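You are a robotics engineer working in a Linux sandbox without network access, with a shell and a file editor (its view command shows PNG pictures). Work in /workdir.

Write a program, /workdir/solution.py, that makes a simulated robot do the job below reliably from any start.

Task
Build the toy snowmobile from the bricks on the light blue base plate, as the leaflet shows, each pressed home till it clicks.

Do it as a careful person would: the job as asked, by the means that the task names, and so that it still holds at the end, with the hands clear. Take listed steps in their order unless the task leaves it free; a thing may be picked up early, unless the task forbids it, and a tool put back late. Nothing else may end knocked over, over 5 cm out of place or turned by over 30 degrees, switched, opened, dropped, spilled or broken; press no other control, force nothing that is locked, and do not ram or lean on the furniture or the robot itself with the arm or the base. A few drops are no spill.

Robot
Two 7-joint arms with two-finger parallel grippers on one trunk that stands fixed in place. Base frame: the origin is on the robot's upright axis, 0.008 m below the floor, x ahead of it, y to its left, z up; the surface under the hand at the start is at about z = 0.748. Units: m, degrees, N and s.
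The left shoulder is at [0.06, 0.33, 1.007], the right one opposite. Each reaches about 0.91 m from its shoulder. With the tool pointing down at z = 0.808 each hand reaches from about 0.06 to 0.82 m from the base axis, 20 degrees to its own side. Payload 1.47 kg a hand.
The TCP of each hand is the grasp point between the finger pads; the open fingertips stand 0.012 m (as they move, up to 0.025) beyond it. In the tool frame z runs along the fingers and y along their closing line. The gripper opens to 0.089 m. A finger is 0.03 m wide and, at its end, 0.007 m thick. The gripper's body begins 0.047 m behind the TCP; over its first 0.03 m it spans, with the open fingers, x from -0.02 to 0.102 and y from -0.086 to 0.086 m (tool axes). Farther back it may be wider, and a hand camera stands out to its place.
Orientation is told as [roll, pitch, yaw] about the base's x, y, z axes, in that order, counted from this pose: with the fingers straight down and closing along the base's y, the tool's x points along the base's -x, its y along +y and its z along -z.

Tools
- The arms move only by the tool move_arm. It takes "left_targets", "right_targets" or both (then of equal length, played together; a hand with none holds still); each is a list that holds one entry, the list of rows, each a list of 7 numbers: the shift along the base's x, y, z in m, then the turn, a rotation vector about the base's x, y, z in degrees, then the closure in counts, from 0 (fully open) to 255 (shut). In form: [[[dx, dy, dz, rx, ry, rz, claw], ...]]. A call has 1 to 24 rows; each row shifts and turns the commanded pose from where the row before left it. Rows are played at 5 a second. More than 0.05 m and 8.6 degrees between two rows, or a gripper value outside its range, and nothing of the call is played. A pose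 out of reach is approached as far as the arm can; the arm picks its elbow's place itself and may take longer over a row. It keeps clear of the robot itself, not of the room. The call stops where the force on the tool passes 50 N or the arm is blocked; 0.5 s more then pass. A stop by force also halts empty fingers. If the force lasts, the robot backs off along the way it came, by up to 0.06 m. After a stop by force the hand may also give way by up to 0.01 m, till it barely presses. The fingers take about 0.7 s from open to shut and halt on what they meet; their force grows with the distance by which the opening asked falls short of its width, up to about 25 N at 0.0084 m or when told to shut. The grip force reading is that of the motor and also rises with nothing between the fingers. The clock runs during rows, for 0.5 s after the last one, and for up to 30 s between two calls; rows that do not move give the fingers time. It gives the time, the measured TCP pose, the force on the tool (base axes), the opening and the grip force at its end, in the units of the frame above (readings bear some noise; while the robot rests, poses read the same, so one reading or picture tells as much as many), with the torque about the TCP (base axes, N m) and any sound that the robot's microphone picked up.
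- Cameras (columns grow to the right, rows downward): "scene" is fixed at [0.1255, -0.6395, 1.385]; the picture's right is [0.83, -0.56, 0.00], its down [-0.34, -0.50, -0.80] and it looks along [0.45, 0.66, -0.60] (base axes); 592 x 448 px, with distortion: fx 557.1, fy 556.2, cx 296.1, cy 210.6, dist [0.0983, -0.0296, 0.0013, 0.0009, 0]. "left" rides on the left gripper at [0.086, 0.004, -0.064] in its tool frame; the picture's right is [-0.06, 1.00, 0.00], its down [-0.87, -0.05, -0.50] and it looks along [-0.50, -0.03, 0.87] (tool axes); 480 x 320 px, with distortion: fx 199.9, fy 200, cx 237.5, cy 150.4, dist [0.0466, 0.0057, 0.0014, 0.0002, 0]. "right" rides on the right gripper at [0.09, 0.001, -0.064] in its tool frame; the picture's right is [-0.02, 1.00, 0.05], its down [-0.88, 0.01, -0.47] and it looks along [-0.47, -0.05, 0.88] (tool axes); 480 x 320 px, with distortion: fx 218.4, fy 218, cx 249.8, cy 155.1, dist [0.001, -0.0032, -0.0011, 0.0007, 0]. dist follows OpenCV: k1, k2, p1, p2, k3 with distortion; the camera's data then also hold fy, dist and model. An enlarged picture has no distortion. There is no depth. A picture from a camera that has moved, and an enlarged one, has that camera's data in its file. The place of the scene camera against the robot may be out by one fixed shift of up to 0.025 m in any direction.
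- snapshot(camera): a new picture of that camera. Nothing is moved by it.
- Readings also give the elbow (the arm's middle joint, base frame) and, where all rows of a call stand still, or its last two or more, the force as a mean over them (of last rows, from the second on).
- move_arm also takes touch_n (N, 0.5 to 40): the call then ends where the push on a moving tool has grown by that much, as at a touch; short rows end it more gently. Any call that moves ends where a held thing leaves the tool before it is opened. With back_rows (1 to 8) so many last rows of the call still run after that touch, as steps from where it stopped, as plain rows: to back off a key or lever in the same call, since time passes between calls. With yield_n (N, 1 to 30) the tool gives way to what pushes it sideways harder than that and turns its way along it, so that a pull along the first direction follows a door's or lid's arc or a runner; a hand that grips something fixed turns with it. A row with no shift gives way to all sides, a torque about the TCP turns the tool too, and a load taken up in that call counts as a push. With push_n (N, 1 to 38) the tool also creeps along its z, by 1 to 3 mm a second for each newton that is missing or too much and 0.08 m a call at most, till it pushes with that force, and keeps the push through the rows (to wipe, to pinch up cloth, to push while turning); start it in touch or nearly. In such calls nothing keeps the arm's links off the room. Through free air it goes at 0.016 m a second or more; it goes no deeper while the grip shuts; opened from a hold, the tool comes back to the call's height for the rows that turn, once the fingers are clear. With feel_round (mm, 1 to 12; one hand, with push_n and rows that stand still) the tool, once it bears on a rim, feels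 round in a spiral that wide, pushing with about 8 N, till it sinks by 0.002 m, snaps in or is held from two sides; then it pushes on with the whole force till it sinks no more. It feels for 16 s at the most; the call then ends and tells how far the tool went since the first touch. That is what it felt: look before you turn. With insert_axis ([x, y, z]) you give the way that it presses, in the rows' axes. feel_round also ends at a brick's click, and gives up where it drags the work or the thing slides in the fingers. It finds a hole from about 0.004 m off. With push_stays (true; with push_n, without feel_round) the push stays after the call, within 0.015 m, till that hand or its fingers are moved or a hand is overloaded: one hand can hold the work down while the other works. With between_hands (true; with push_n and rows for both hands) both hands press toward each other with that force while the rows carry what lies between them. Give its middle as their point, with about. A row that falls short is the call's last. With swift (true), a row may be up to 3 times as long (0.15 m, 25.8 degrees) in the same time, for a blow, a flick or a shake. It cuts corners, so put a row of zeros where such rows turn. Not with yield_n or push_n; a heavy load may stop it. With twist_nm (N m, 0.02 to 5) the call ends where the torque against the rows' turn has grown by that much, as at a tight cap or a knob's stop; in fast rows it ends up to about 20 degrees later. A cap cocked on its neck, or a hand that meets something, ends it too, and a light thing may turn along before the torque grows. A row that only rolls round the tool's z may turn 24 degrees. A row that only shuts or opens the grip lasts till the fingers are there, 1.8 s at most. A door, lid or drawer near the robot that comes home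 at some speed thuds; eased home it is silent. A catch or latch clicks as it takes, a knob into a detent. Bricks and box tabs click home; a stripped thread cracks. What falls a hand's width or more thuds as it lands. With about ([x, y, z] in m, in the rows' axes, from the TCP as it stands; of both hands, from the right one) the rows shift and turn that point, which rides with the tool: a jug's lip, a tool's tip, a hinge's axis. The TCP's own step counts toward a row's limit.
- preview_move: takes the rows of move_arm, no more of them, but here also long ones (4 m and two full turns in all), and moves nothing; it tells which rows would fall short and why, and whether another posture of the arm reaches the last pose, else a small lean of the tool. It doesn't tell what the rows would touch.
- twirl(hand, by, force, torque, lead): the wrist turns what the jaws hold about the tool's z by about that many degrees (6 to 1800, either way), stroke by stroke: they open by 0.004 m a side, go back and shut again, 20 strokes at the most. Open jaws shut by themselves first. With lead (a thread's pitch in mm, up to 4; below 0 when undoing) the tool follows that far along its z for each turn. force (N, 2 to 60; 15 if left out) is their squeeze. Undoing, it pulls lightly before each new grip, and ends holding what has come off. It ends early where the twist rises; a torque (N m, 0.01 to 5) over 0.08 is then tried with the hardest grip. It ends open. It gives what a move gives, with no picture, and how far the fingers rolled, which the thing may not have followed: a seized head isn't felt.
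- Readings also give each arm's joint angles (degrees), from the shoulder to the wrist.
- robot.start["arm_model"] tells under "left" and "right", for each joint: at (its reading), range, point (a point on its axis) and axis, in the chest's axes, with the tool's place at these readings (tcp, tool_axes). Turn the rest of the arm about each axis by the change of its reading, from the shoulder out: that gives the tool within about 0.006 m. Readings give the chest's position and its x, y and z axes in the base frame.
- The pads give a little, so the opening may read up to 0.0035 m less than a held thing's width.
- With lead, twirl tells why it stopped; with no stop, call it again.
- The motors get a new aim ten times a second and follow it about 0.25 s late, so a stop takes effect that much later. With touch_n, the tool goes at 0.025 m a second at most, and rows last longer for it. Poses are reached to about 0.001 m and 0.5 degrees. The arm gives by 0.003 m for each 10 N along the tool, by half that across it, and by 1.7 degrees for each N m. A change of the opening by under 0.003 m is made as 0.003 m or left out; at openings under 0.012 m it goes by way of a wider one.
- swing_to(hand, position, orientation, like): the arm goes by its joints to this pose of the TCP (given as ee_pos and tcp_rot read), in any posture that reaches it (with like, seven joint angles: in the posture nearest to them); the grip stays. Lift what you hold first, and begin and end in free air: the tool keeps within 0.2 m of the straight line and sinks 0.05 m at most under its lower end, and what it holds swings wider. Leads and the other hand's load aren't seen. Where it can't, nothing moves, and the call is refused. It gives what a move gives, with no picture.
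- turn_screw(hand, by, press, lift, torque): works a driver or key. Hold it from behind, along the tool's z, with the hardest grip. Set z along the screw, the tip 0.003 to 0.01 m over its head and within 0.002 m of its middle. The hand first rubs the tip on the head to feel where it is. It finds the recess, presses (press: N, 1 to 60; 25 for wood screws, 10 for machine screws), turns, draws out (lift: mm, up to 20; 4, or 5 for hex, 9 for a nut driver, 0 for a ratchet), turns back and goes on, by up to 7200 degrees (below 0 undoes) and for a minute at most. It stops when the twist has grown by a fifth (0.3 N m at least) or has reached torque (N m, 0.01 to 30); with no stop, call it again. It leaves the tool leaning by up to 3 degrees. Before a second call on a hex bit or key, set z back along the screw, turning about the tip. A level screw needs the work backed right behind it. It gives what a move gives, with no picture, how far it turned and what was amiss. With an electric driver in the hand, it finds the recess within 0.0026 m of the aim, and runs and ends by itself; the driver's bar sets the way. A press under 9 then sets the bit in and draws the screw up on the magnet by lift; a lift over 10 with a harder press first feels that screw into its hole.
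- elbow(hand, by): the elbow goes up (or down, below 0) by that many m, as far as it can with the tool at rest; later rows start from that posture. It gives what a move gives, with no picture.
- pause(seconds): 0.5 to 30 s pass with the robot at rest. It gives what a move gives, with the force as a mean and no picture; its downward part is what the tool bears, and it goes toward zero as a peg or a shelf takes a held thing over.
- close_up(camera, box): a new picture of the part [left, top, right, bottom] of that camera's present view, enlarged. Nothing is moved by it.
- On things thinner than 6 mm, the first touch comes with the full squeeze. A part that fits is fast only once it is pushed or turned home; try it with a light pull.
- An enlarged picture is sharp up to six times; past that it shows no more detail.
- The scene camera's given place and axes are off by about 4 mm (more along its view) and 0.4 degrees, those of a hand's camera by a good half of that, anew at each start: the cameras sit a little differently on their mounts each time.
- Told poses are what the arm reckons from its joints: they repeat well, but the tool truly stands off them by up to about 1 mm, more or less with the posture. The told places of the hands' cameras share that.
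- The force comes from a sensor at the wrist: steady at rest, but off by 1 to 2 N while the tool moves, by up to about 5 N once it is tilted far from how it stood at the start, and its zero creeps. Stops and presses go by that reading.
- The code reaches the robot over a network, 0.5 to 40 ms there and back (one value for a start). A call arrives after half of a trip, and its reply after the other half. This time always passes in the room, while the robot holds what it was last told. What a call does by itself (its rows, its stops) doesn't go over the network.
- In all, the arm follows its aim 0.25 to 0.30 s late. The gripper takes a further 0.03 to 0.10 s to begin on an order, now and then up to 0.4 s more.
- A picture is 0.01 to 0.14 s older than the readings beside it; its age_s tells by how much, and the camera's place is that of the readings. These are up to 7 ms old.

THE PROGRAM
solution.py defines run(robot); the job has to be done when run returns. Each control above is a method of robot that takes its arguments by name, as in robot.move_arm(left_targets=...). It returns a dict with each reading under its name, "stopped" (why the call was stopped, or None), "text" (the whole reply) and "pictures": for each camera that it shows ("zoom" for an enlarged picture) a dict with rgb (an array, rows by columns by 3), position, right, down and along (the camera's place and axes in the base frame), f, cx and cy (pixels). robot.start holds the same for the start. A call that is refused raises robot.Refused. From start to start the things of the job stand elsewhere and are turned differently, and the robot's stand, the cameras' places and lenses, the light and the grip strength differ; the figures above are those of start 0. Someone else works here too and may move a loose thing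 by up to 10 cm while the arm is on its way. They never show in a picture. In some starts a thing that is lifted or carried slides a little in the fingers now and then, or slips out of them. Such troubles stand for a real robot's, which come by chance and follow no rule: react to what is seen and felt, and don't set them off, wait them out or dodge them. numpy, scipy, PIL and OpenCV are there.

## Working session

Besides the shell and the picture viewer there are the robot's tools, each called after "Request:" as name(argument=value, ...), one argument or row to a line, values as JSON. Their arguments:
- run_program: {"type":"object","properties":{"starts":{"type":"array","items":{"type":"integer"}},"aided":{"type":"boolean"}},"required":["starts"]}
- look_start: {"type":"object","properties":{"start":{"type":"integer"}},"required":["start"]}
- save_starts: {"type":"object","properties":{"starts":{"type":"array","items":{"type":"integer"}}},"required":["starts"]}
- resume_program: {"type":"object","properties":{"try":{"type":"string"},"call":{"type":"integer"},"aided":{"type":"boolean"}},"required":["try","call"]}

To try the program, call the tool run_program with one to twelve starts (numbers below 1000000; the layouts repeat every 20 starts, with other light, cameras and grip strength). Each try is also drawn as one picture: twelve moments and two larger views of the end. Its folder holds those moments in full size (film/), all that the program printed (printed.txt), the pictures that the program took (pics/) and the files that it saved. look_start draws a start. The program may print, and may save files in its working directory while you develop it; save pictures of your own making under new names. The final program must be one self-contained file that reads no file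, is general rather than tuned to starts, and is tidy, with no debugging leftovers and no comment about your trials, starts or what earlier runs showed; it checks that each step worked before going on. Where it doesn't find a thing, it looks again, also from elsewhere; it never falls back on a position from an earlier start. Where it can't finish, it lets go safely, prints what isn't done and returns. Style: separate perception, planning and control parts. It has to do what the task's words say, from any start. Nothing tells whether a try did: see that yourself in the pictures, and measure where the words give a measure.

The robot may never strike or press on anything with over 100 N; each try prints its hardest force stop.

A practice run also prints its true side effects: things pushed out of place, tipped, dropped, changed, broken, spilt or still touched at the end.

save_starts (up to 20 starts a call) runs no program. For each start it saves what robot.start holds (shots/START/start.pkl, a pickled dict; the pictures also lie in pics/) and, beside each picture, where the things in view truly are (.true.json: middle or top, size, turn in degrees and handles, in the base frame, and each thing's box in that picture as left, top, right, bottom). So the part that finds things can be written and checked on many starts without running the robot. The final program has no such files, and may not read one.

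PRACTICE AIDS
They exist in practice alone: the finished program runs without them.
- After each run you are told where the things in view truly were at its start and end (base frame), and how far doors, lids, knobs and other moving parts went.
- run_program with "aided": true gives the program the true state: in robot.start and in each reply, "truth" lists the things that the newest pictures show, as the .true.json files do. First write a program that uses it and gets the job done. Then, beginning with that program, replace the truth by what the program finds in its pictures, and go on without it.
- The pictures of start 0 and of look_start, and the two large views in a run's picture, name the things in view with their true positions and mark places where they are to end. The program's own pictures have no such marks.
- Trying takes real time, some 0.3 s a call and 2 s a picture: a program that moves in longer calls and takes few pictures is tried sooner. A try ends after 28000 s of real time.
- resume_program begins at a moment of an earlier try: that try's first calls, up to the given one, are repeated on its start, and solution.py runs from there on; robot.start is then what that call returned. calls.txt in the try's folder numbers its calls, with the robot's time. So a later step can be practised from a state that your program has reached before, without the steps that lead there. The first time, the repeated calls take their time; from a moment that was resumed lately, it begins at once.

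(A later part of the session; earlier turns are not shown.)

```bash
cd /workdir && cat src/c_scene.py src/g_plan.py
```

```text
# ---------------------------------------------------------------------------------------------------------------
# Perception: the table, the base plate, the leaflet and loose bricks
# ---------------------------------------------------------------------------------------------------------------

def tint_of(rgb):
    """Brightness, blue against red, and green against both, on a scale where a change of light only adds."""
    red, green, blue = np.moveaxis(np.log(np.asarray(rgb, np.float32) + 12), -1, 0)
    return np.stack([(red + green + blue) / 3, blue - red, green - (red + blue) / 2], axis=-1)


def disc(radius):
    return cv2.getStructuringElement(cv2.MORPH_ELLIPSE, (2 * int(radius) + 1,) * 2)


def outlines(mask):
    return [contour[:, 0] for contour in
            cv2.findContours(mask.astype(np.uint8), cv2.RETR_EXTERNAL, cv2.CHAIN_APPROX_NONE)[0]]


def silhouette(view, solids, grown=0):
    mask = np.zeros(view.rgb.shape[:2], np.uint8)
    for solid in solids:
        pixels = view.project(solid.corners).clip(-2e4, 2e4)
        cv2.fillConvexPoly(mask, cv2.convexHull(np.round(pixels).astype(np.int32)), 1)
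    return cv2.dilate(mask, disc(grown)) > 0


def dots(view, points, radius):
    mask = np.zeros(view.rgb.shape[:2], np.uint8)
    for pixel in np.round(view.project(points)).astype(int).tolist():
        cv2.circle(mask, pixel, int(radius), 1, cv2.FILLED)
    return mask > 0


class Overview:
    """A wide picture seen as a map of the table: where wood shows, and where something else does."""
    GRAIN = 2.5 * MM

    def __init__(self, view, height):
        self.view, self.height = view, height
        ahead = view.on_level(view.centre, height)
        self.plan = view.from_above(ahead, 0.5, self.GRAIN)
        self.open = self.plan.known & ~silhouette(self.plan, view.blockers, 8)
        self.open[[0, -1]] = self.open[:, [0, -1]] = False
        self.tint = tint_of(self.plan.rgb)
        middle = np.pad(np.ones((len(self.open) - 240,) * 2, bool), 120)
        warm = self.tint[self.open & middle]
        self.wood_tint = np.median(warm[warm[:, 1] <= np.percentile(warm[:, 1], 60)], axis=0)
        off = np.abs(self.tint - self.wood_tint)
        wood = (self.open & (off < [0.55, 0.2, 0.1]).all(axis=2)).astype(np.float32)
        for _ in range(2):
            usual = cv2.blur(self.tint * wood[..., None], (41, 41)) / (cv2.blur(wood, (41, 41))[..., None] + 1e-4)
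            self.oddness = np.linalg.norm((self.tint - usual) / [0.3, 0.16, 0.1], axis=2)
            wood = (self.open & (self.oddness < 0.7)).astype(np.float32)
        wood = cv2.morphologyEx(wood.astype(np.uint8), cv2.MORPH_OPEN, disc(5))
        rim = cv2.convexHull(max(outlines(wood), key=cv2.contourArea, default=np.zeros((1, 2), np.int32)))
        self.table = cv2.fillConvexPoly(np.zeros_like(wood), rim, 1) > 0
        self.rim = self.plan.on_level(rim[:, 0], height)[:, :2]

    def spots(self, known, covered=np.zeros((0, 3))):
        """The middles and sizes of the patches that no known solid accounts for, or where points of one are covered."""
        inside = cv2.erode(self.table.astype(np.uint8), disc(2)) > 0
        odd = inside & self.open & (self.oddness > 1) & ~silhouette(self.plan, known, 3) | dots(self.plan, covered, 2)
        odd = cv2.morphologyEx(odd.astype(np.uint8), cv2.MORPH_CLOSE, disc(1))
        odd = cv2.morphologyEx(odd, cv2.MORPH_OPEN, disc(2))
        patches = [patch for patch in outlines(odd) if cv2.contourArea(patch) * self.GRAIN ** 2 > (16 * MM) ** 2]
        circles = [cv2.minEnclosingCircle(patch) for patch in sorted(patches, key=cv2.contourArea, reverse=True)]
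        return [(self.plan.on_level(middle, self.height + 8 * MM), radius * self.GRAIN)
                for middle, radius in circles if radius * self.GRAIN < 0.11]

    def paper_edge(self, inner, outer):
        """For pairs of points, from 0 to 1, how clearly paper shows at the first and wood at the second."""
        layers = np.dstack([self.tint - self.wood_tint, self.open]).astype(np.float32)
        paper, wood = (sample(layers, self.plan.project(points)) for points in (inner, outer))
        step = ((paper - wood)[..., :2] / 0.15).clip(0, 1).prod(axis=-1)
        return step * paper[..., 3] * wood[..., 3] * (np.abs(wood[..., :3]) < [0.7, 0.3, 0.15]).all(axis=-1)

    def plate_guesses(self):
        """Poses of the light blue patches, the one most like the base plate in size first."""
        off = self.tint - self.wood_tint
        blue = self.open & self.table & (off[..., 1] > 0.55) & (self.tint[..., 1] > 0.15) & (off[..., 0] > -0.5)
        for step, radius in ((cv2.MORPH_CLOSE, 2), (cv2.MORPH_OPEN, 3), (cv2.MORPH_CLOSE, 16)):
            blue = cv2.morphologyEx(blue.astype(np.uint8), step, disc(radius))
        guesses = []
        for patch in outlines(blue):
            points = self.plan.on_level(patch, self.height + LAYER)[:, :2]
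            (x, y), sides, yaw = cv2.minAreaRect(points.astype(np.float32))
            misfit = np.abs(np.sort(sides)[::-1] / BASE.size[:2] - 1).max()
            if misfit < 0.35:
                guesses.append((misfit, pose_at(x, y, self.height, yaw + 90 * (sides[1] > sides[0]))))
        return [pose for _, pose in sorted(guesses, key=lambda pair: pair[0])]


BOARD_WIDTH, BOARD_HEIGHT, BOARD_LEAN, BOARD_DEPTH = 0.42, 0.265, 0.135, 0.195
BOARD = Solid.prism([(0, 0), (BOARD_DEPTH, 0), (BOARD_LEAN, BOARD_HEIGHT)], BOARD_WIDTH)


def find_board(overviews):
    """The pose of the leaflet's foot: where paper lies just inside its lower border, and wood just outside."""
    rise, half = np.array([BOARD_LEAN, 0, BOARD_HEIGHT]), BOARD_WIDTH / 2
    border = [([0, y, 0], unit(rise)) for y in np.linspace(-0.95 * half, 0.95 * half, 16)]
    border += [([0, side * half, 0] + part * rise, [0, -side, 0]) for side in (-1, 1) for part in (0.04, 0.1, 0.2, 0.3)]
    points, inward = (np.array(column) for column in zip(*border))
    best, merit = np.array([0.75, 0.0, 0.0]), 0.0
    for spans, steps, inset in (((0.3, 0.4, 45), (0.012, 0.02, 3), 9 * MM), ((0.012, 0.024, 3), (0.003, 0.004, 1), 5 * MM)):
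        xs, ys, yaws = (middle + np.arange(-span, span + step / 2, step) for middle, span, step in zip(best, spans, steps))
        places = np.array([(x, y, overviews[0].height) for x in xs for y in ys])
        merits = np.zeros((len(yaws), len(places)))
        for row, yaw in zip(merits, yaws):
            inner, outer = (places[:, None] + carry(pose_at(yaw=yaw), points + way * inset * inward) for way in (1, -1))
            row += np.mean([overview.paper_edge(inner, outer) for overview in overviews], axis=(0, 2))
        turn, place = np.unravel_index(merits.argmax(), merits.shape)
        best, merit = np.r_[places[place, :2], yaws[turn]], merits.max()
    return Fit(pose_at(*best[:2], overviews[0].height, best[2]), merit)


@lru_cache(maxsize=4)
def model_shape(places):
    return Shape([(BASE, np.eye(4))] + [(place.kind, place.pose) for place in places])


def locate(shape, view, guesses, reach, leeway, tries=1):
    """The best fit of a shape that lies within reach of one of the guessed poses."""
    found = sorted(search_shapes(view, [(shape, guess) for guess in guesses], reach), key=lambda fit: -fit.support)
    fits = [fit_shape(shape, [view], rough.pose, 2 * MM, leeway) for rough in found[:tries]]
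    return max(fits, key=lambda fit: fit.support)


def locate_plate(shape, view, guesses, leeway):
    """The fit of the base plate and what is built on it, near the guesses, of which the first is the likeliest.

    Its edges fit nearly as well some rows of studs aside, so these poses are weighed against each other.
    """
    def merit(pose):
        return weigh_shape(shape, view, pose).evidence + 8 * (apart(pose, guesses[0])[0] < PITCH / 2)

    pose = locate(shape, view, guesses, 12 * MM, leeway).pose
    for axis, span in ((1, 2), (0, 3), (1, 1)):
        pose = max((shifted(pose, count * PITCH * pose[:3, axis]) for count in range(-span, span + 1)), key=merit)
    return fit_shape(shape, [view], pose, MM, leeway)


def edge_directions(view, middle, radius, count=3):
    """The yaws, but for quarter turns, along which most edges near a point run."""
    grain = view.from_above(middle, radius + 5 * MM, 0.8 * MM).grain_field
    angles = np.degrees(np.arctan2(-grain[..., 1], grain[..., 0])) / 2
    votes = np.bincount(np.round(angles).astype(int).ravel() % 90, (grain ** 2).sum(axis=2).ravel() ** 2, 90)
    votes = sum(np.roll(votes, shift) * (3 - abs(shift)) for shift in range(-2, 3))
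    yaws = []
    for _ in range(count):
        yaws.append(votes.argmax())
        votes[np.abs(wrap(np.arange(90) - yaws[-1], 90)) < 6] = -1
    return yaws


def colour_of(view, kind, pose, wood_tint):
    """The name of a brick's colour. The darker half of it tells, as glare turns any colour white."""
    inside = cv2.erode(silhouette(view, [kind.solid.placed(pose)]).astype(np.uint8), disc(2)) > 0
    if carry(inverse(pose), view.eye)[2] < 0:
        inside &= ~silhouette(view, [Solid.box(kind.mouth[2], kind.mouth[0]).placed(pose)])
    tints = tint_of(view.rgb[inside & ~silhouette(view, view.blockers, 5)])
    if len(tints) < 30:
        return None
    darker = tints[tints[:, 0] <= np.median(tints[:, 0])]
    light, blue, green = np.median(darker, axis=0) - wood_tint
    if green < -0.25 and blue < 0:
        return "red"
    if green > 0.12 and blue < -0.45:
        return "yellow"
    if green > 0.3:
        return "green"
    if blue + wood_tint[1] > 0.45 and blue > 0.9:
        return "blue"
    return "black" if light < -1.0 else "white" if kind.colour == "white" else "grey"


def match_kinds(view, kinds, middle, radius, reach, table):
    """Fits, each with its kind, of bricks that lie on the table on any of their faces within reach of a spot's middle."""
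    guesses = [(kind, pose_at(*middle[:2], table, yaw + turn) @ rest)
               for yaw in edge_directions(view, middle, radius) for kind in kinds for rest in kind.rests
               for turn in range(0, kind.period if abs(rest[2, 2]) > 0.99 else 360, 90)]
    found = search_shapes(view, [(shape_of(kind), pose) for kind, pose in guesses], reach) if guesses else []
    likely = sorted(zip(guesses, found), key=lambda pair: -(pair[1].support - 0.15) * np.sqrt(pair[1].count))
    fits = [(kind, fit_shape(shape_of(kind), [view], rough.pose, 2 * MM, ON_TABLE)) for (kind, _), rough in likely[:16]]
    return [(kind, fit) for kind, fit in fits if fit.support > 0.45 and fit.outline > 0.5]


def lead_of(view, kind, fit):
    """By how much the fit of a brick on the table beats all other kinds of its colour in the same part of the picture."""
    middle, table = carry(fit.pose, kind.middle), carry(fit.pose, kind.hull.corners)[:, 2].min()
    behind = view.on_level(view.project(middle[None]), table)
    others = [other for other in KINDS if other.colour == kind.colour and other != kind]
    return fit.evidence - max((rival.evidence for other, rival in match_kinds(view, others, middle, 20 * MM, 40 * MM, table)
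                               if other.hull.placed(rival.pose).hides(behind, view.eye)[0]), default=0)


def recognise(view, middle, radius, kinds, table, wood_tint):
    """The kind and the fit that explain a spot best as a brick that lies on the table and wholly shows, or None."""
    fits = [(kind, fit) for kind, fit in match_kinds(view, kinds, middle, radius, max(radius - 10 * MM, 15 * MM), table)
            if fit.support > 0.53 and view.shows(carry(fit.pose, kind.solid.corners)).mean() > 0.8
            and colour_of(view, kind, fit.pose, wood_tint) == kind.colour]
    best = max(fits, key=lambda pair: pair[1].evidence, default=None)
    return best if best and lead_of(view, *best) > 0 else None


def covered_studs(shape, view, pose):
    """Points on the studs of a shape that ought to show in a picture, but do not."""
    edges, support = weigh_edges(shape, view, pose)
    return edges.points[edges.on_stud & (support < 0.35)]


def unexplained(view, known):
    """The view with the fingers, and all edges that some known shapes with their poses explain, left out of searches."""
    explained = silhouette(view, view.blockers, 5)
    for shape, pose in known:
        edges, support = weigh_edges(shape, view, pose)
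        explained |= dots(view, edges.points[support > 0.6], 2 * MM * view.pixels_per_metre(pose[:3, 3]))
    return replace(view, blockers=[], known=~explained)


def search_any_way(view, kind, middle, reach, heights):
    """Rough poses, the likeliest first, of a brick that is turned anyhow and has its middle at one of these heights."""
    rises, angles = np.linspace(-1, 1, 240), np.arange(240) * 137.508 % 360
    sides = [carry(pose_at(yaw=angle), [np.sqrt(1 - rise ** 2), 0, rise])
             for rise, angle in zip(rises, angles) if angle < kind.period or abs(rise) == 1]
    frame = shifted(inverse(turned_up(view.eye - middle)), middle)
    guesses = [(shape_of(kind, 2.5 * MM), pose_at(z=(height - middle[2]) / frame[2, 2], yaw=roll) @ turn)
               for turn in (turned_up(side) @ pose_at(*-kind.middle) for side in sides)
               for height in heights for roll in np.linspace(0, 360, 16 + 8 * kind.length, endpoint=False)]
    found = search_shapes(view.within(frame), guesses, reach, 1.3 * MM)
    return [frame @ fit.pose for fit in sorted(found, key=lambda fit: -(fit.support - 0.08) * np.sqrt(fit.count))]


def fit_in_space(shape, views, guess):
    """The fit to all views of a shape whose pose is right for the first one, but for its distance."""
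    ray = unit(guess[:3, 3] - views[0].eye)
    guesses = [(shape, shifted(guess, step * MM * ray)) for step in range(-30, 31, 2)]
    scores = np.sum([[fit.support for fit in search_shapes(view, guesses, MM)] for view in views[1:]], axis=0)
    pose = fit_shape(shape, views, guesses[scores.argmax()][1], 2 * MM, FREE).pose
    fits = [fit_shape(shape, [view], pose, 0.7 * MM, SNUG) for view in views]
    support, outline = np.average([(fit.support, fit.outline) for fit in fits], 0, [fit.count + 1 for fit in fits])
    return Fit(pose, support, outline, sum(fit.count for fit in fits))


def find_stray(views, kind, middle, reach, heights, known, wood_tint, possible):
    """Fits of a brick that may lie anyhow near a point, also on or against the known shapes, seen from several sides."""
    shape, fits = shape_of(kind), []
    for first in range(2):
        order = views[first:] + views[:first]
        rough = search_any_way(unexplained(order[0], known), kind, middle, reach, heights)
        flat = [fit_shape(shape, order[:1], pose, 2.5 * MM, LOOSE) for pose in rough[:60]]
        flat = [fit for fit in flat if colour_of(order[0], kind, fit.pose, wood_tint) == kind.colour]
        fits += [fit_in_space(shape, order, fit.pose) for fit in sorted(flat, key=lambda fit: -fit.evidence)[:12]]
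    return [fit for fit in fits if fit.support > 0.45 and fit.outline > 0.45 and possible(fit.pose)]


def fit_camera(sights, mount, plate, table):
< truncated lines 260-499 >
...3]
    for axis, way in product(range(3), (1, -1)):
        across, width = way * np.eye(3)[axis], np.ptp(kind.hull.corners[:, axis])
        if abs(across @ up) > 0.6 or width > WIDEST - 10 * MM:
            continue
        along = unit(np.cross(across, up))
        centre = np.where(np.arange(3) == axis, kind.hull.corners[:, axis].min() + width / 2, kind.middle)
        frame = pose_from(np.c_[along, across, np.cross(along, across)], centre)
        body, hull = (carry(inverse(frame), solid.corners) for solid in (kind.solid, kind.hull))
        by_lip = kind.sloped and axis == 0
        face = body[kind.solid.corners[:, 0] > 0] if by_lip else body
        shallow = np.ptp(face[:, 2]) < 12 * MM
        lowest = max(hull[:, 2].min() + (1.7 if shallow else 3.5) * MM, body[:, 2].max() - 26 * MM)
        heights = np.arange(lowest, max(face[:, 2].max() - (3.5 if shallow else 6) * MM, lowest + MM), 4 * MM)
        slides = [slide for slide in MM * np.array([0, -8, 8, -20, 20, -36, 36])
                  if abs(slide) < np.ptp(body[:, 0]) / 2 - 3 * MM
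                  and face[:, 0].min() - 9 * MM < slide < face[:, 0].max() + 9 * MM]
        for lean, slide, height, room in product(leans, slides, heights, (8 * MM, 3.5 * MM)):
            cost = (abs(lean) / 15 + abs(slide) / (10 * MM) + (height - lowest) / (6 * MM) + 0.7 * (room < 5 * MM)
                    + 1.2 * (width > kind.size[1] + MM) + 2 * by_lip + 2 * (axis == 2) + 3 * abs(across @ up))
            yield Grasp(inverse(hand_on(frame @ pose_at(slide, 0, height), lean, width)), width, width + 2 * room,
                        shallow, cost)


def toppled(heights, lean):
    """The lean to which a brick falls from this one, given the height of its middle at each degree of lean."""
    while True:
        lower = min((lean, lean - 1, lean + 1), key=lambda angle: heights[angle % 360])
        if lower == lean:
            return lean
        lean = lower


class StudSearch:
    """Keeps the odds of each small offset being the one at which a brick's holes are truly over their studs."""
    OFFSETS = np.mgrid[-2:2.01:0.1, -2:2.01:0.1].reshape(2, -1).T * MM
    DOUBT, CATCH = 0.6 * MM, 0.5 * MM

    def __init__(self):
        self.odds = (1 + (np.linalg.norm(self.OFFSETS, axis=1) / self.DOUBT) ** 2) ** -2

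    @property
    def best(self):
        side = round(len(self.odds) ** 0.5)
        return self.OFFSETS[cv2.GaussianBlur(self.odds.reshape(side, side), (0, 0), 3).argmax()]

    def missed(self, offset):
        self.odds *= 1 - 0.85 * np.exp(-(np.linalg.norm(self.OFFSETS - offset, axis=1) / self.CATCH) ** 4)


class Planner:
    """Chooses moves. The more setbacks there have been, the more it varies its choice."""
    RELEASE = 8 * MM
    LEANS = (0, -12, 12, -22, 22, -32, 32, 45, 60)

    def __init__(self, world, limbs, setbacks=0):
        self.world, self.limbs = world, limbs
        self.spread, self.chance = min(0.5 * max(0, setbacks - 1), 2), np.random.default_rng(setbacks)

    def obstacles(self, without=None, more=()):
        return Obstacles([*self.world.solids(without), *more], self.world.table - 2 * MM)

    def after(self, brick, pose):
        """The brick in another pose, and the world in which it lies there."""
        laid = Brick(brick.kind, pose)
        return laid, replace(self.world, loose=[laid if other is brick else other for other in self.world.loose])

    def takes(self, brick, leans, wanted=lambda grasp: True):
        """The arms and grasps with which a brick can be taken where it lies, the best first."""
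        obstacles = self.obstacles(brick)
        options = [(limb, replace(grasp, cost=grasp.cost + self.chance.uniform(0, self.spread)),
                    brick.pose @ inverse(grasp.hold))
                   for grasp in grasps_of(brick, leans) if wanted(grasp) for limb in self.limbs]
        options.sort(key=lambda option: option[1].cost + option[0].strain(option[2]))
        return ((limb, grasp) for limb, grasp, hand in options
                if all(limb.fits(pose, grasp.opening, obstacles) for pose in (hand, drawn_off(hand, HOVER))))

    def seatings(self, limb, grasp, place, obstacles):
        """The poses, alike by the brick's symmetry, in which an arm can set it on its studs in this grasp."""
        seats = [self.world.plate @ place.pose @ pose_at(yaw=turn) for turn in range(0, 360, place.kind.period)]
        return [seat for seat in seats if limb.fits(shifted(seat @ inverse(grasp.hold), STUD_HEIGHT * UP),
                                                    grasp.width + self.RELEASE, obstacles, 0.5 * MM)]

    def straight_home(self, brick, place, worst=np.inf):
        """The best move that takes a brick to its seat without setting it down in between."""
        obstacles, options = self.obstacles(brick), []
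        for limb, grasp in self.takes(brick, [0], lambda grasp: grasp.square and grasp.cost < worst):
            start = brick.pose @ inverse(grasp.hold)
            if options and grasp.cost + limb.strain(start) > min(cost for cost, _ in options):
                break
            for seat in self.seatings(limb, grasp, place, obstacles):
                end = seat @ inverse(grasp.hold)
                crosswise = abs(end[:3, 1] @ (self.world.plate @ place.pose)[:3, 0])
                cost = grasp.cost + limb.strain(start) + limb.strain(end) + limb.turning(start, end) / 900
                options.append((cost + 0.3 * crosswise, Move(limb, brick, grasp, seat, True)))
        return min(options, key=lambda option: option[0])[1] if options else None

    def lay_down(self, limb, brick, grasp, turn, gap=0.0, useful=lambda pose: True):
        """A move that brings a brick, turned like this but for its yaw, this gap over a free spot where it is of use."""
        obstacles, rest = self.obstacles(brick, self.world.clutter), shifted(brick.kind.resting(turn), gap * UP)
        start = brick.pose @ inverse(grasp.hold)
        spots = self.world.free_spots(brick.kind.size[0] / 2 + (35 if turn[2, 2] > 0.9 else 50) * MM, brick)
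        goals = [pose_at(*spot, yaw) @ rest for spot in spots for yaw in range(0, 360, 30)]

        def cost(goal):
            hand = goal @ inverse(grasp.hold)
            way = np.linalg.norm(goal[:3, 3] - brick.middle) + np.linalg.norm(goal[:3, 3] - self.world.plate[:3, 3])
            return 4 * way + 2 * limb.strain(hand) + limb.turning(start, hand) / 900 + self.chance.uniform(0, self.spread)

        for goal in sorted(goals, key=cost)[:1500]:
            if limb.fits(goal @ inverse(grasp.hold), grasp.width + 2 * self.RELEASE, obstacles, 12 * MM) and useful(goal):
                return Move(limb, brick, grasp, goal, False)
        return None

    def relay(self, brick, place):
        """A move to a spot from which an upright brick can go straight home."""
        def useful(pose):
            if all(limb.slack(pose_at(*pose[:3, 3])) < 0.03 for limb in placers):
                return False
            laid, world = self.after(brick, pose)
            move = Planner(world, placers).straight_home(laid, place)
            return move is not None and move.grasp.cost + move.limb.strain(pose @ inverse(move.grasp.hold)) < 0.5

        if tilt_of(brick.pose) > 25:
            return None
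        placers = [limb for limb in self.limbs if self.can_seat(limb, place)]
        moves = (self.lay_down(limb, brick, grasp, levelled(brick.pose)[:3, :3], useful=useful)
                 for limb, grasp in islice(self.takes(brick, self.LEANS), 4))
        return next(filter(None, moves), None)

    def lay_upright(self, brick):
        """A move that lays a brick on a free spot, as nearly upright as the hand's lean and its own toppling can make it."""
        kind, options = brick.kind, []
        ups = np.array([leaning(lean)[2, :3] for lean in range(360)])
        for limb, grasp in self.takes(brick, self.LEANS):
            feet = (carry(grasp.hold, kind.hull.corners) @ ups.T).min(axis=0)
            heights = ups @ carry(grasp.hold, kind.middle) - feet
            taking = 0.3 * grasp.cost + limb.strain(brick.pose @ inverse(grasp.hold))
            for lean in range(-50, 66, 5):
                gap = max(0, feet[lean] + MM - (limb.points(grasp.width) @ ups[lean]).min())
                if gap < 12 * MM:
                    ends = [toppled(heights, lean + doubt) for doubt in (0, -8, 8)]
                    tilt = max(tilt_of(leaning(end) @ grasp.hold) for end in ends)
                    cost = taking + tilt / 20 + abs(ends[0] - lean) / 40 + gap / (4 * MM) + abs(lean) / 70
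                    options.append((cost, limb, grasp, lean, gap))
        moves = (self.lay_down(limb, brick, grasp, (leaning(lean) @ grasp.hold)[:3, :3], gap)
                 for _, limb, grasp, lean, gap in sorted(options, key=lambda option: option[0])[:12])
        return next(filter(None, moves), None)

    def slide_clear(self, brick):
        """A slide that draws a brick on the table away from what keeps the fingers off it."""
        obstacles = self.obstacles(brick)
        shifts = [carry(pose_at(yaw=yaw), [40 * MM, 0, 0]) for yaw in range(0, 360, 20)]
        for shift in sorted(shifts, key=lambda shift: -obstacles.gaps(brick.skin + shift).min()):
            laid, world = self.after(brick, shifted(brick.pose, shift))
            if (all(obstacles.admit(brick.skin + part * shift, -MM) for part in (0.3, 0.6, 1))
                    and any(Planner(world, self.limbs).takes(laid, self.LEANS))):
                return self.touch_on(brick, self.limbs, shift, self.LEANS[:-1])
        return None

    def can_seat(self, limb, place, spare=0.0):
        """Tells whether an arm gets to a seat with this much to spare, both in reach and beside the leaflet."""
        board = Obstacles([BOARD.placed(self.world.board).grown(7 * MM + spare)])
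        hands = [self.world.plate @ place.pose @ pose_at(z=0.03, yaw=turn) for turn in (0, 180)]
        return any(limb.slack(shifted(hand, HOVER * UP)) > spare and limb.fits(hand, 40 * MM, board) for hand in hands)

    def building_site(self):
        """The base plate's pose, either way round while it is bare, and the least shift that brings all seats in reach."""
        world = self.world
        plates = [world.plate @ pose_at(yaw=turn) for turn in ((0,) if world.built else (0, 180))]
        ways = [limb.inward(world.plate[:3, 3]) for limb in self.limbs] + [-world.board[:3, 0]]
        for length in np.arange(0, 0.16, 0.005):
            spare, options = (12 if length else 2 if world.built else 8) * MM, []
            for plate, way in product(plates, ways):
                there = Planner(replace(world, plate=shifted(plate, length * way)), self.limbs)
                able = [sum(there.can_seat(limb, place, spare) for limb in self.limbs) for place in world.open_places()]
                if all(able):
                    options.append((sum(able), plate, length * way))
            if options:
                return max(options, key=lambda option: option[0])[1:]
        raise Impasse("the base plate is out of reach")

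    def touch_on(self, brick, limbs, shift=np.zeros(3), leans=(0,)):
        """A slide with the shut fingertips on a bare part of a brick's top, as near its middle as they can be, or None."""
        top = brick.hull.corners[:, 2].max()
        points = carry(brick.pose, brick.kind.studs) if tilt_of(brick.pose) < 5 else [brick.middle]
        options = [(limb, hand_on(pose_at(*point[:2], top, yaw_of(brick.pose) + turn), lean, 0),
                    np.hypot(*(point - brick.middle)[:2]) / 0.16 + abs(lean) / 15 + 0.2 * (turn % 90 > 0))
                   for limb in limbs for point in points for turn in range(0, 360, 45) for lean in leans]
        obstacles = self.obstacles()
        for limb, hand, _ in sorted(options, key=lambda option: option[0].strain(option[1]) + option[2]):
            if limb.slack(hand) > 8 * MM and limb.fits(shifted(hand, 4 * MM * UP), 0, obstacles, 2 * MM):
                return Slide(limb, brick, hand, shift)
        return None

    def fetch_plate(self, shift):
        """The slide that shifts the base plate, or before that a move that takes a brick out of its way."""
        world = self.world
        way = [BASE.hull.placed(shifted(world.plate, part * shift)).grown(15 * MM) for part in (0.5, 1)]
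        aside = Planner(replace(world, clutter=world.clutter + way), self.limbs)
        moves = (aside.lay_upright(brick) for brick in world.loose if Obstacles(way).gaps(brick.skin).min() < 0)
        return next(filter(None, moves), None) or self.touch_on(world.model()[0], self.limbs, shift, self.LEANS[:-1])

    def free_side(self, place):
        """The direction, in the model, that leads away from the bricks right beside a seat."""
        points = carry(place.pose, place.kind.skin)
        return unit(sum((unit(place.pose[:3, 3] - other.pose[:3, 3]) for other in self.world.built
                         if other.layer == place.layer and other.kind.solid.placed(other.pose).gap(points).min() < MM),
                        np.array([0, 0.1, 0])))

    def pressing_point(self, place, along):
        """The point on a brick's studs, in the model, this far along it from the middle of the studs that bear it."""
        studs = np.vstack([carry(brick.pose, brick.kind.studs) for brick in self.world.model()])
        studs = carry(inverse(self.world.plate @ place.pose), studs)
        middle = studs[place.kind.solid.gap(studs) < 0].mean(axis=0) + [along, 0, 0]
        return carry(place.pose, middle.clip(place.kind.studs.min(axis=0), place.kind.studs.max(axis=0)))

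    def moves_for(self, place, shift):
        """Moves that bring a brick to a place, or else nearer to getting there, the best first; None for each that fails.

        shift is what the base plate needs to come in reach. A brick that lies on the model is seen to before any other.
        """
        world = self.world
        strays = [brick for brick in world.loose if world.on_model(brick)]
        bricks = sorted((brick for brick in strays or world.loose if brick.kind == place.kind),
                        key=lambda brick: apart(brick.pose, world.plate @ place.pose)[0])
        if any(map(world.stuck, strays)):
            raise Impasse("a brick sits fast in a wrong place")
        if shift.any() and not strays:
            yield self.fetch_plate(shift)
        yield from (self.straight_home(brick, place, worst=1.6) for brick in bricks)
        yield from (self.relay(brick, place) for brick in bricks)
        yield from (self.straight_home(brick, place) for brick in bricks)
        yield from (self.lay_upright(brick) for brick in strays or bricks)
        yield from (self.slide_clear(brick) for brick in strays or bricks)

    def next_move(self, place, shift):
        move = next(filter(None, self.moves_for(place, shift)), None)
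        if move is None:
            raise Impasse(f"no {place.kind.name} can be seen and taken")
        return move
```

```bash
cd /workdir && sed -n 255,273p src/c_scene.py; sed -n 1,232p src/g_plan.py
```

```text
        fits += [fit_in_space(shape, order, fit.pose) for fit in sorted(flat, key=lambda fit: -fit.evidence)[:12]]
    return [fit for fit in fits if fit.support > 0.45 and fit.outline > 0.45 and possible(fit.pose)]


def fit_camera(sights, mount, plate, table):
    """The correction to a camera's mount that makes its sights of the base plate agree, that plate, and the misfit.

    A sight is the hand's pose and the plate's pose in the camera's frame.
    """
    def misses(values):
        level = inverse(pose_at(values[6], values[7], table, values[8]))
        return np.array([twist_of(level @ hand @ pose_from_twist(values[:6]) @ mount @ seen) for hand, seen in sights])

    def weighted(values):
        return np.r_[(misses(values) / np.repeat([0.5 * MM, 0.003], 3)).ravel(), values[:6] / np.repeat([4 * MM, 0.008], 3)]

    values = least_squares(weighted, np.r_[np.zeros(6), plate[:2, 3], yaw_of(plate)], loss="soft_l1", x_scale="jac").x
    misfit = np.linalg.norm(misses(values)[:, :3], axis=1).max()
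    return pose_from_twist(values[:6]), pose_at(values[6], values[7], table, values[8]), misfit


# ---------------------------------------------------------------------------------------------------------------
# Planning: what is where, what an arm can reach, and how to take and put a brick
# ---------------------------------------------------------------------------------------------------------------

HOVER = 35 * MM


class Trouble(Exception):
    """A step did not work out."""


class Impasse(Trouble):
    """By what has been seen, there is no step to try."""


@dataclass(eq=False)
class Brick:
    kind: Kind
    pose: np.ndarray

    @property
    def hull(self):
        return self.kind.hull.placed(self.pose)

    @property
    def middle(self):
        return carry(self.pose, self.kind.middle)

    @property
    def skin(self):
        return carry(self.pose, self.kind.skin)


@dataclass
class World:
    """The table's height and rim, the poses of the base plate and the leaflet, and what is built and what is not."""
    table: float = None
    rim: np.ndarray = None
    plate: np.ndarray = None
    board: np.ndarray = None
    built: list = field(default_factory=list)
    loose: list = field(default_factory=list)
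    clutter: list = field(default_factory=list)

    def model(self):
        return [Brick(BASE, self.plate)] + [Brick(place.kind, self.plate @ place.pose) for place in self.built]

    def solids(self, without=None):
        bricks = [brick.hull for brick in self.model() + self.loose if brick is not without]
        return bricks + [BOARD.placed(self.board).grown(7 * MM)]

    def open_places(self):
        return [place for place in LEAFLET if place not in self.built]

    def missing(self):
        """The kinds that are still needed, but of which no loose brick is known."""
        needed = Counter(place.kind for place in self.open_places())
        return list(needed - Counter(brick.kind for brick in self.loose))

    def on_model(self, brick):
        return np.any(BASE.solid.gap(carry(inverse(self.plate), brick.skin) * [1, 1, 0] + LAYER / 2 * UP) < -2 * MM)

    def stuck(self, brick):
        """Tells whether a brick is pressed home where it does not belong; to lift it would be to lift the model."""
        seats = [self.plate @ place.pose for place in self.open_places() if place.kind == brick.kind]
        return (self.on_model(brick) and tilt_of(brick.pose) < 3 and abs(wrap(brick.pose[2, 3] - self.table, LAYER)) < MM
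                and all(apart(brick.pose, seat)[0] > 5 * MM for seat in seats))

    def allows(self, brick):
        """Tells whether a brick can lie like this: sunk into nothing, and borne by something."""
        others = self.model() + self.loose
        body = carry(brick.pose, brick.kind.skin[brick.kind.solid.gap(brick.kind.skin) < 0.1 * MM])
        sunk = -Obstacles([other.kind.solid.placed(other.pose) for other in others]).gaps(np.vstack([body, brick.middle]))
        over_table = brick.hull.corners[:, 2].min() - self.table
        return (sunk.max() < 2 * MM and sunk[-1] < 0 and over_table > -3 * MM
                and all(brick.hull.gap(other.middle) > 0 for other in self.loose)
                and min(over_table, Obstacles(self.solids() + self.clutter).gaps(brick.skin).min()) < 4 * MM)

    def free_spots(self, radius, without=None):
        """Points on the table that have this much room round them."""
        spots = np.array([(x, y, self.table) for x in np.arange(0.3, 0.72, 0.02) for y in np.arange(-0.42, 0.43, 0.02)
                          if cv2.pointPolygonTest(self.rim, (x, y), True) > radius + 0.01])
        return spots[Obstacles(self.solids(without) + self.clutter).gaps(spots + 3 * MM * UP) > radius]


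class Obstacles:
    def __init__(self, solids, floor=-np.inf):
        self.solids, self.floor = solids, floor

    def gaps(self, points):
        return np.min([solid.gap(points) for solid in self.solids], axis=0)

    def admit(self, points, margin):
        """Tells whether all points keep over the floor, and this far from the solids."""
        near = (solid.gap(points[points[:, 2] < solid.corners[:, 2].max() + margin + 0.01]) for solid in self.solids)
        return points[:, 2].min() > self.floor and all(gaps.min(initial=1) > margin for gaps in near)


@dataclass(eq=False)
class Limb:
    """The build of one arm: its side (1 is left), its shoulder, and its camera in the hand's frame."""
    sense: int
    shoulder: np.ndarray
    lens: View
    WRIST_HEIGHT, WRIST_OFFSET, SHORTEST, LONGEST, GIRTH = 0.247, 0.076, 0.165, 0.643, 0.075

    def inward(self, point):
        """The level direction from a point toward the shoulder."""
        return unit((self.shoulder - point) * [1, 1, 0])

    def wrist(self, hand):
        top = carry(hand, self.WRIST_HEIGHT * UP)
        outward = top - self.shoulder
        return top - self.WRIST_OFFSET * unit(outward - (outward @ hand[:3, 2]) * hand[:3, 2])

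    def slack(self, hand):
        """By how much the arm could still stretch, or fold, beyond this pose of the hand."""
        span = np.linalg.norm(self.wrist(hand) - self.shoulder)
        return min(self.LONGEST - span, span - self.SHORTEST)

    def easy_yaw(self, hand):
        """The hand's yaw at this place when the wrist is midway between its stops."""
        return np.degrees(np.arctan2(*(hand[:3, 3] - self.shoulder)[1::-1])) + 180 * self.sense

    def winding(self, hand):
        return wrap(yaw_of(hand) - self.easy_yaw(hand))

    def turning(self, start, end):
        """How far the wrist turns between two poses."""
        return abs(self.winding(end) - self.winding(start))

    def strain(self, hand):
        """How awkward a pose is: across the robot's middle, near the wrist's stop, or nearly out of reach."""
        return (3 * max(0, -self.sense * hand[1, 3]) + max(0, abs(self.winding(hand)) - 160) / 20
                + 20 * max(0, 0.025 - self.slack(hand)))

    def points(self, opening):
        return hand_points(round(opening, 3), tuple(self.lens.eye.round(3)))

    def fits(self, hand, opening, obstacles, margin=MM):
        return (self.slack(hand) > 0 and self.sense * hand[1, 3] > -0.24 and hand[:3, 2] @ self.inward(hand[:3, 3]) < 0.72
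                and self.wrist(hand)[2] > obstacles.floor + self.GIRTH
                and obstacles.admit(carry(hand, self.points(opening)), margin))

    def way(self, start, yaw, goals, stride):
        """Poses along straight lines through the goals; yaw is that at the start, counted past full turns."""
        poses = []
        for goal in goals:
            easy, direct = self.easy_yaw(goal), yaw + wrap(yaw_of(goal) - yaw)
            shift = goal[:3, 3] - start[:3, 3]
            slight = abs(direct - yaw) < 10 and np.linalg.norm(shift[:2]) < 0.05
            last = direct if slight or abs(direct - easy) < 180 else easy + wrap(direct - easy)
            first_lean, last_lean = (twist_of(pose_at(yaw=-yaw_of(pose)) @ pose)[3:] for pose in (start, goal))
            turn = abs(last - yaw) + np.degrees(np.linalg.norm(last_lean - first_lean))
            count = int(max(np.linalg.norm(shift) / stride, turn / 8)) + 1
            poses += [pose_at(*(start[:3, 3] + part * shift), yaw + part * (last - yaw))
                      @ pose_from_twist(np.r_[0, 0, 0, first_lean + part * (last_lean - first_lean)])
                      for part in np.arange(1, count + 1) / count]
            start, yaw = goal, last
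        return poses

    def route(self, start, yaw, goal, points, obstacles, margin):
        """Waypoints that take these points of the hand and its load over everything, and not higher than that."""
        detours = [(lift, pull) for lift in np.arange(0, 0.3, 0.008) for pull in (0, 0.06, 0.13, 0.2)]
        for lift, pull in sorted(detours, key=lambda detour: detour[0] + 0.3 * detour[1]):
            level = min(start[2, 3], goal[2, 3]) + lift
            first, last = (shifted(pose, max(0, level - pose[2, 3]) * UP) for pose in (start, goal))
            between = [shifted(levelled(pose) if tilt_of(pose) > 35 else pose, pull * self.inward(pose[:3, 3]))
                       for pose in (first, last) if pull or tilt_of(pose) > 35]
            goals = [first, *between, last]
            if (all(self.slack(pose) > -4 * MM for pose in goals)
                    and all(obstacles.admit(carry(pose, points), margin) for pose in self.way(first, yaw, goals, 0.015))):
                return [*goals, goal]
        return None

    def viewpoints(self, corners, height, obstacles):
        """Poses of the open hand, at this height over some points, from which its camera has all of them in view."""
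        middle = corners.mean(axis=0)
        for yaw in range(0, 360, 15):
            for pull in np.arange(0, 0.3, 0.02):
                hand = pose_at(*(middle + pull * self.inward(middle) + height * UP), yaw)
                if (self.slack(hand) > 0.01 and self.lens.frames(self.lens.project(carry(inverse(hand), corners))).all()
                        and self.fits(hand, WIDEST, obstacles, 15 * MM)):
                    yield hand
                    break


@dataclass
class Grasp:
    """A brick's pose in the hand, its width between the pads, and how wide they open to go round it."""
    hold: np.ndarray
    width: float
    opening: float
    shallow: bool
    cost: float

    @property
    def square(self):
        """Tells whether the brick is held upright and by its middle, as it has to be for pressing it on."""
        return tilt_of(self.hold) < 5 and abs(self.hold[0, 3]) < 11 * MM


@dataclass
class Move:
    """An arm takes a brick in this grasp and brings it to a goal, which is its seat or else a spot on the table."""
    limb: Limb
    brick: Brick
    grasp: Grasp
    goal: np.ndarray
    final: bool


@dataclass
class Slide:
    """An arm sets its fingertips on a brick or the base plate, with the hand in this pose, and draws it along."""
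    limb: Limb
    brick: Brick
    hand: np.ndarray
    shift: np.ndarray


def grasps_of(brick, leans):
    """All ways to pinch two opposite sides of a brick, with the hand leaning along them."""
    kind, up = brick.kind, brick.pose[2, :3]
    for axis, way in product(range(3), (1, -1)):
        across, width = way * np.eye(3)[axis], np.ptp(kind.hull.corners[:, axis])
        if abs(across @ up) > 0.6 or width > WIDEST - 10 * MM:
            continue
        along = unit(np.cross(across, up))
        centre = np.where(np.arange(3) == axis, kind.hull.corners[:, axis].min() + width / 2, kind.middle)
```

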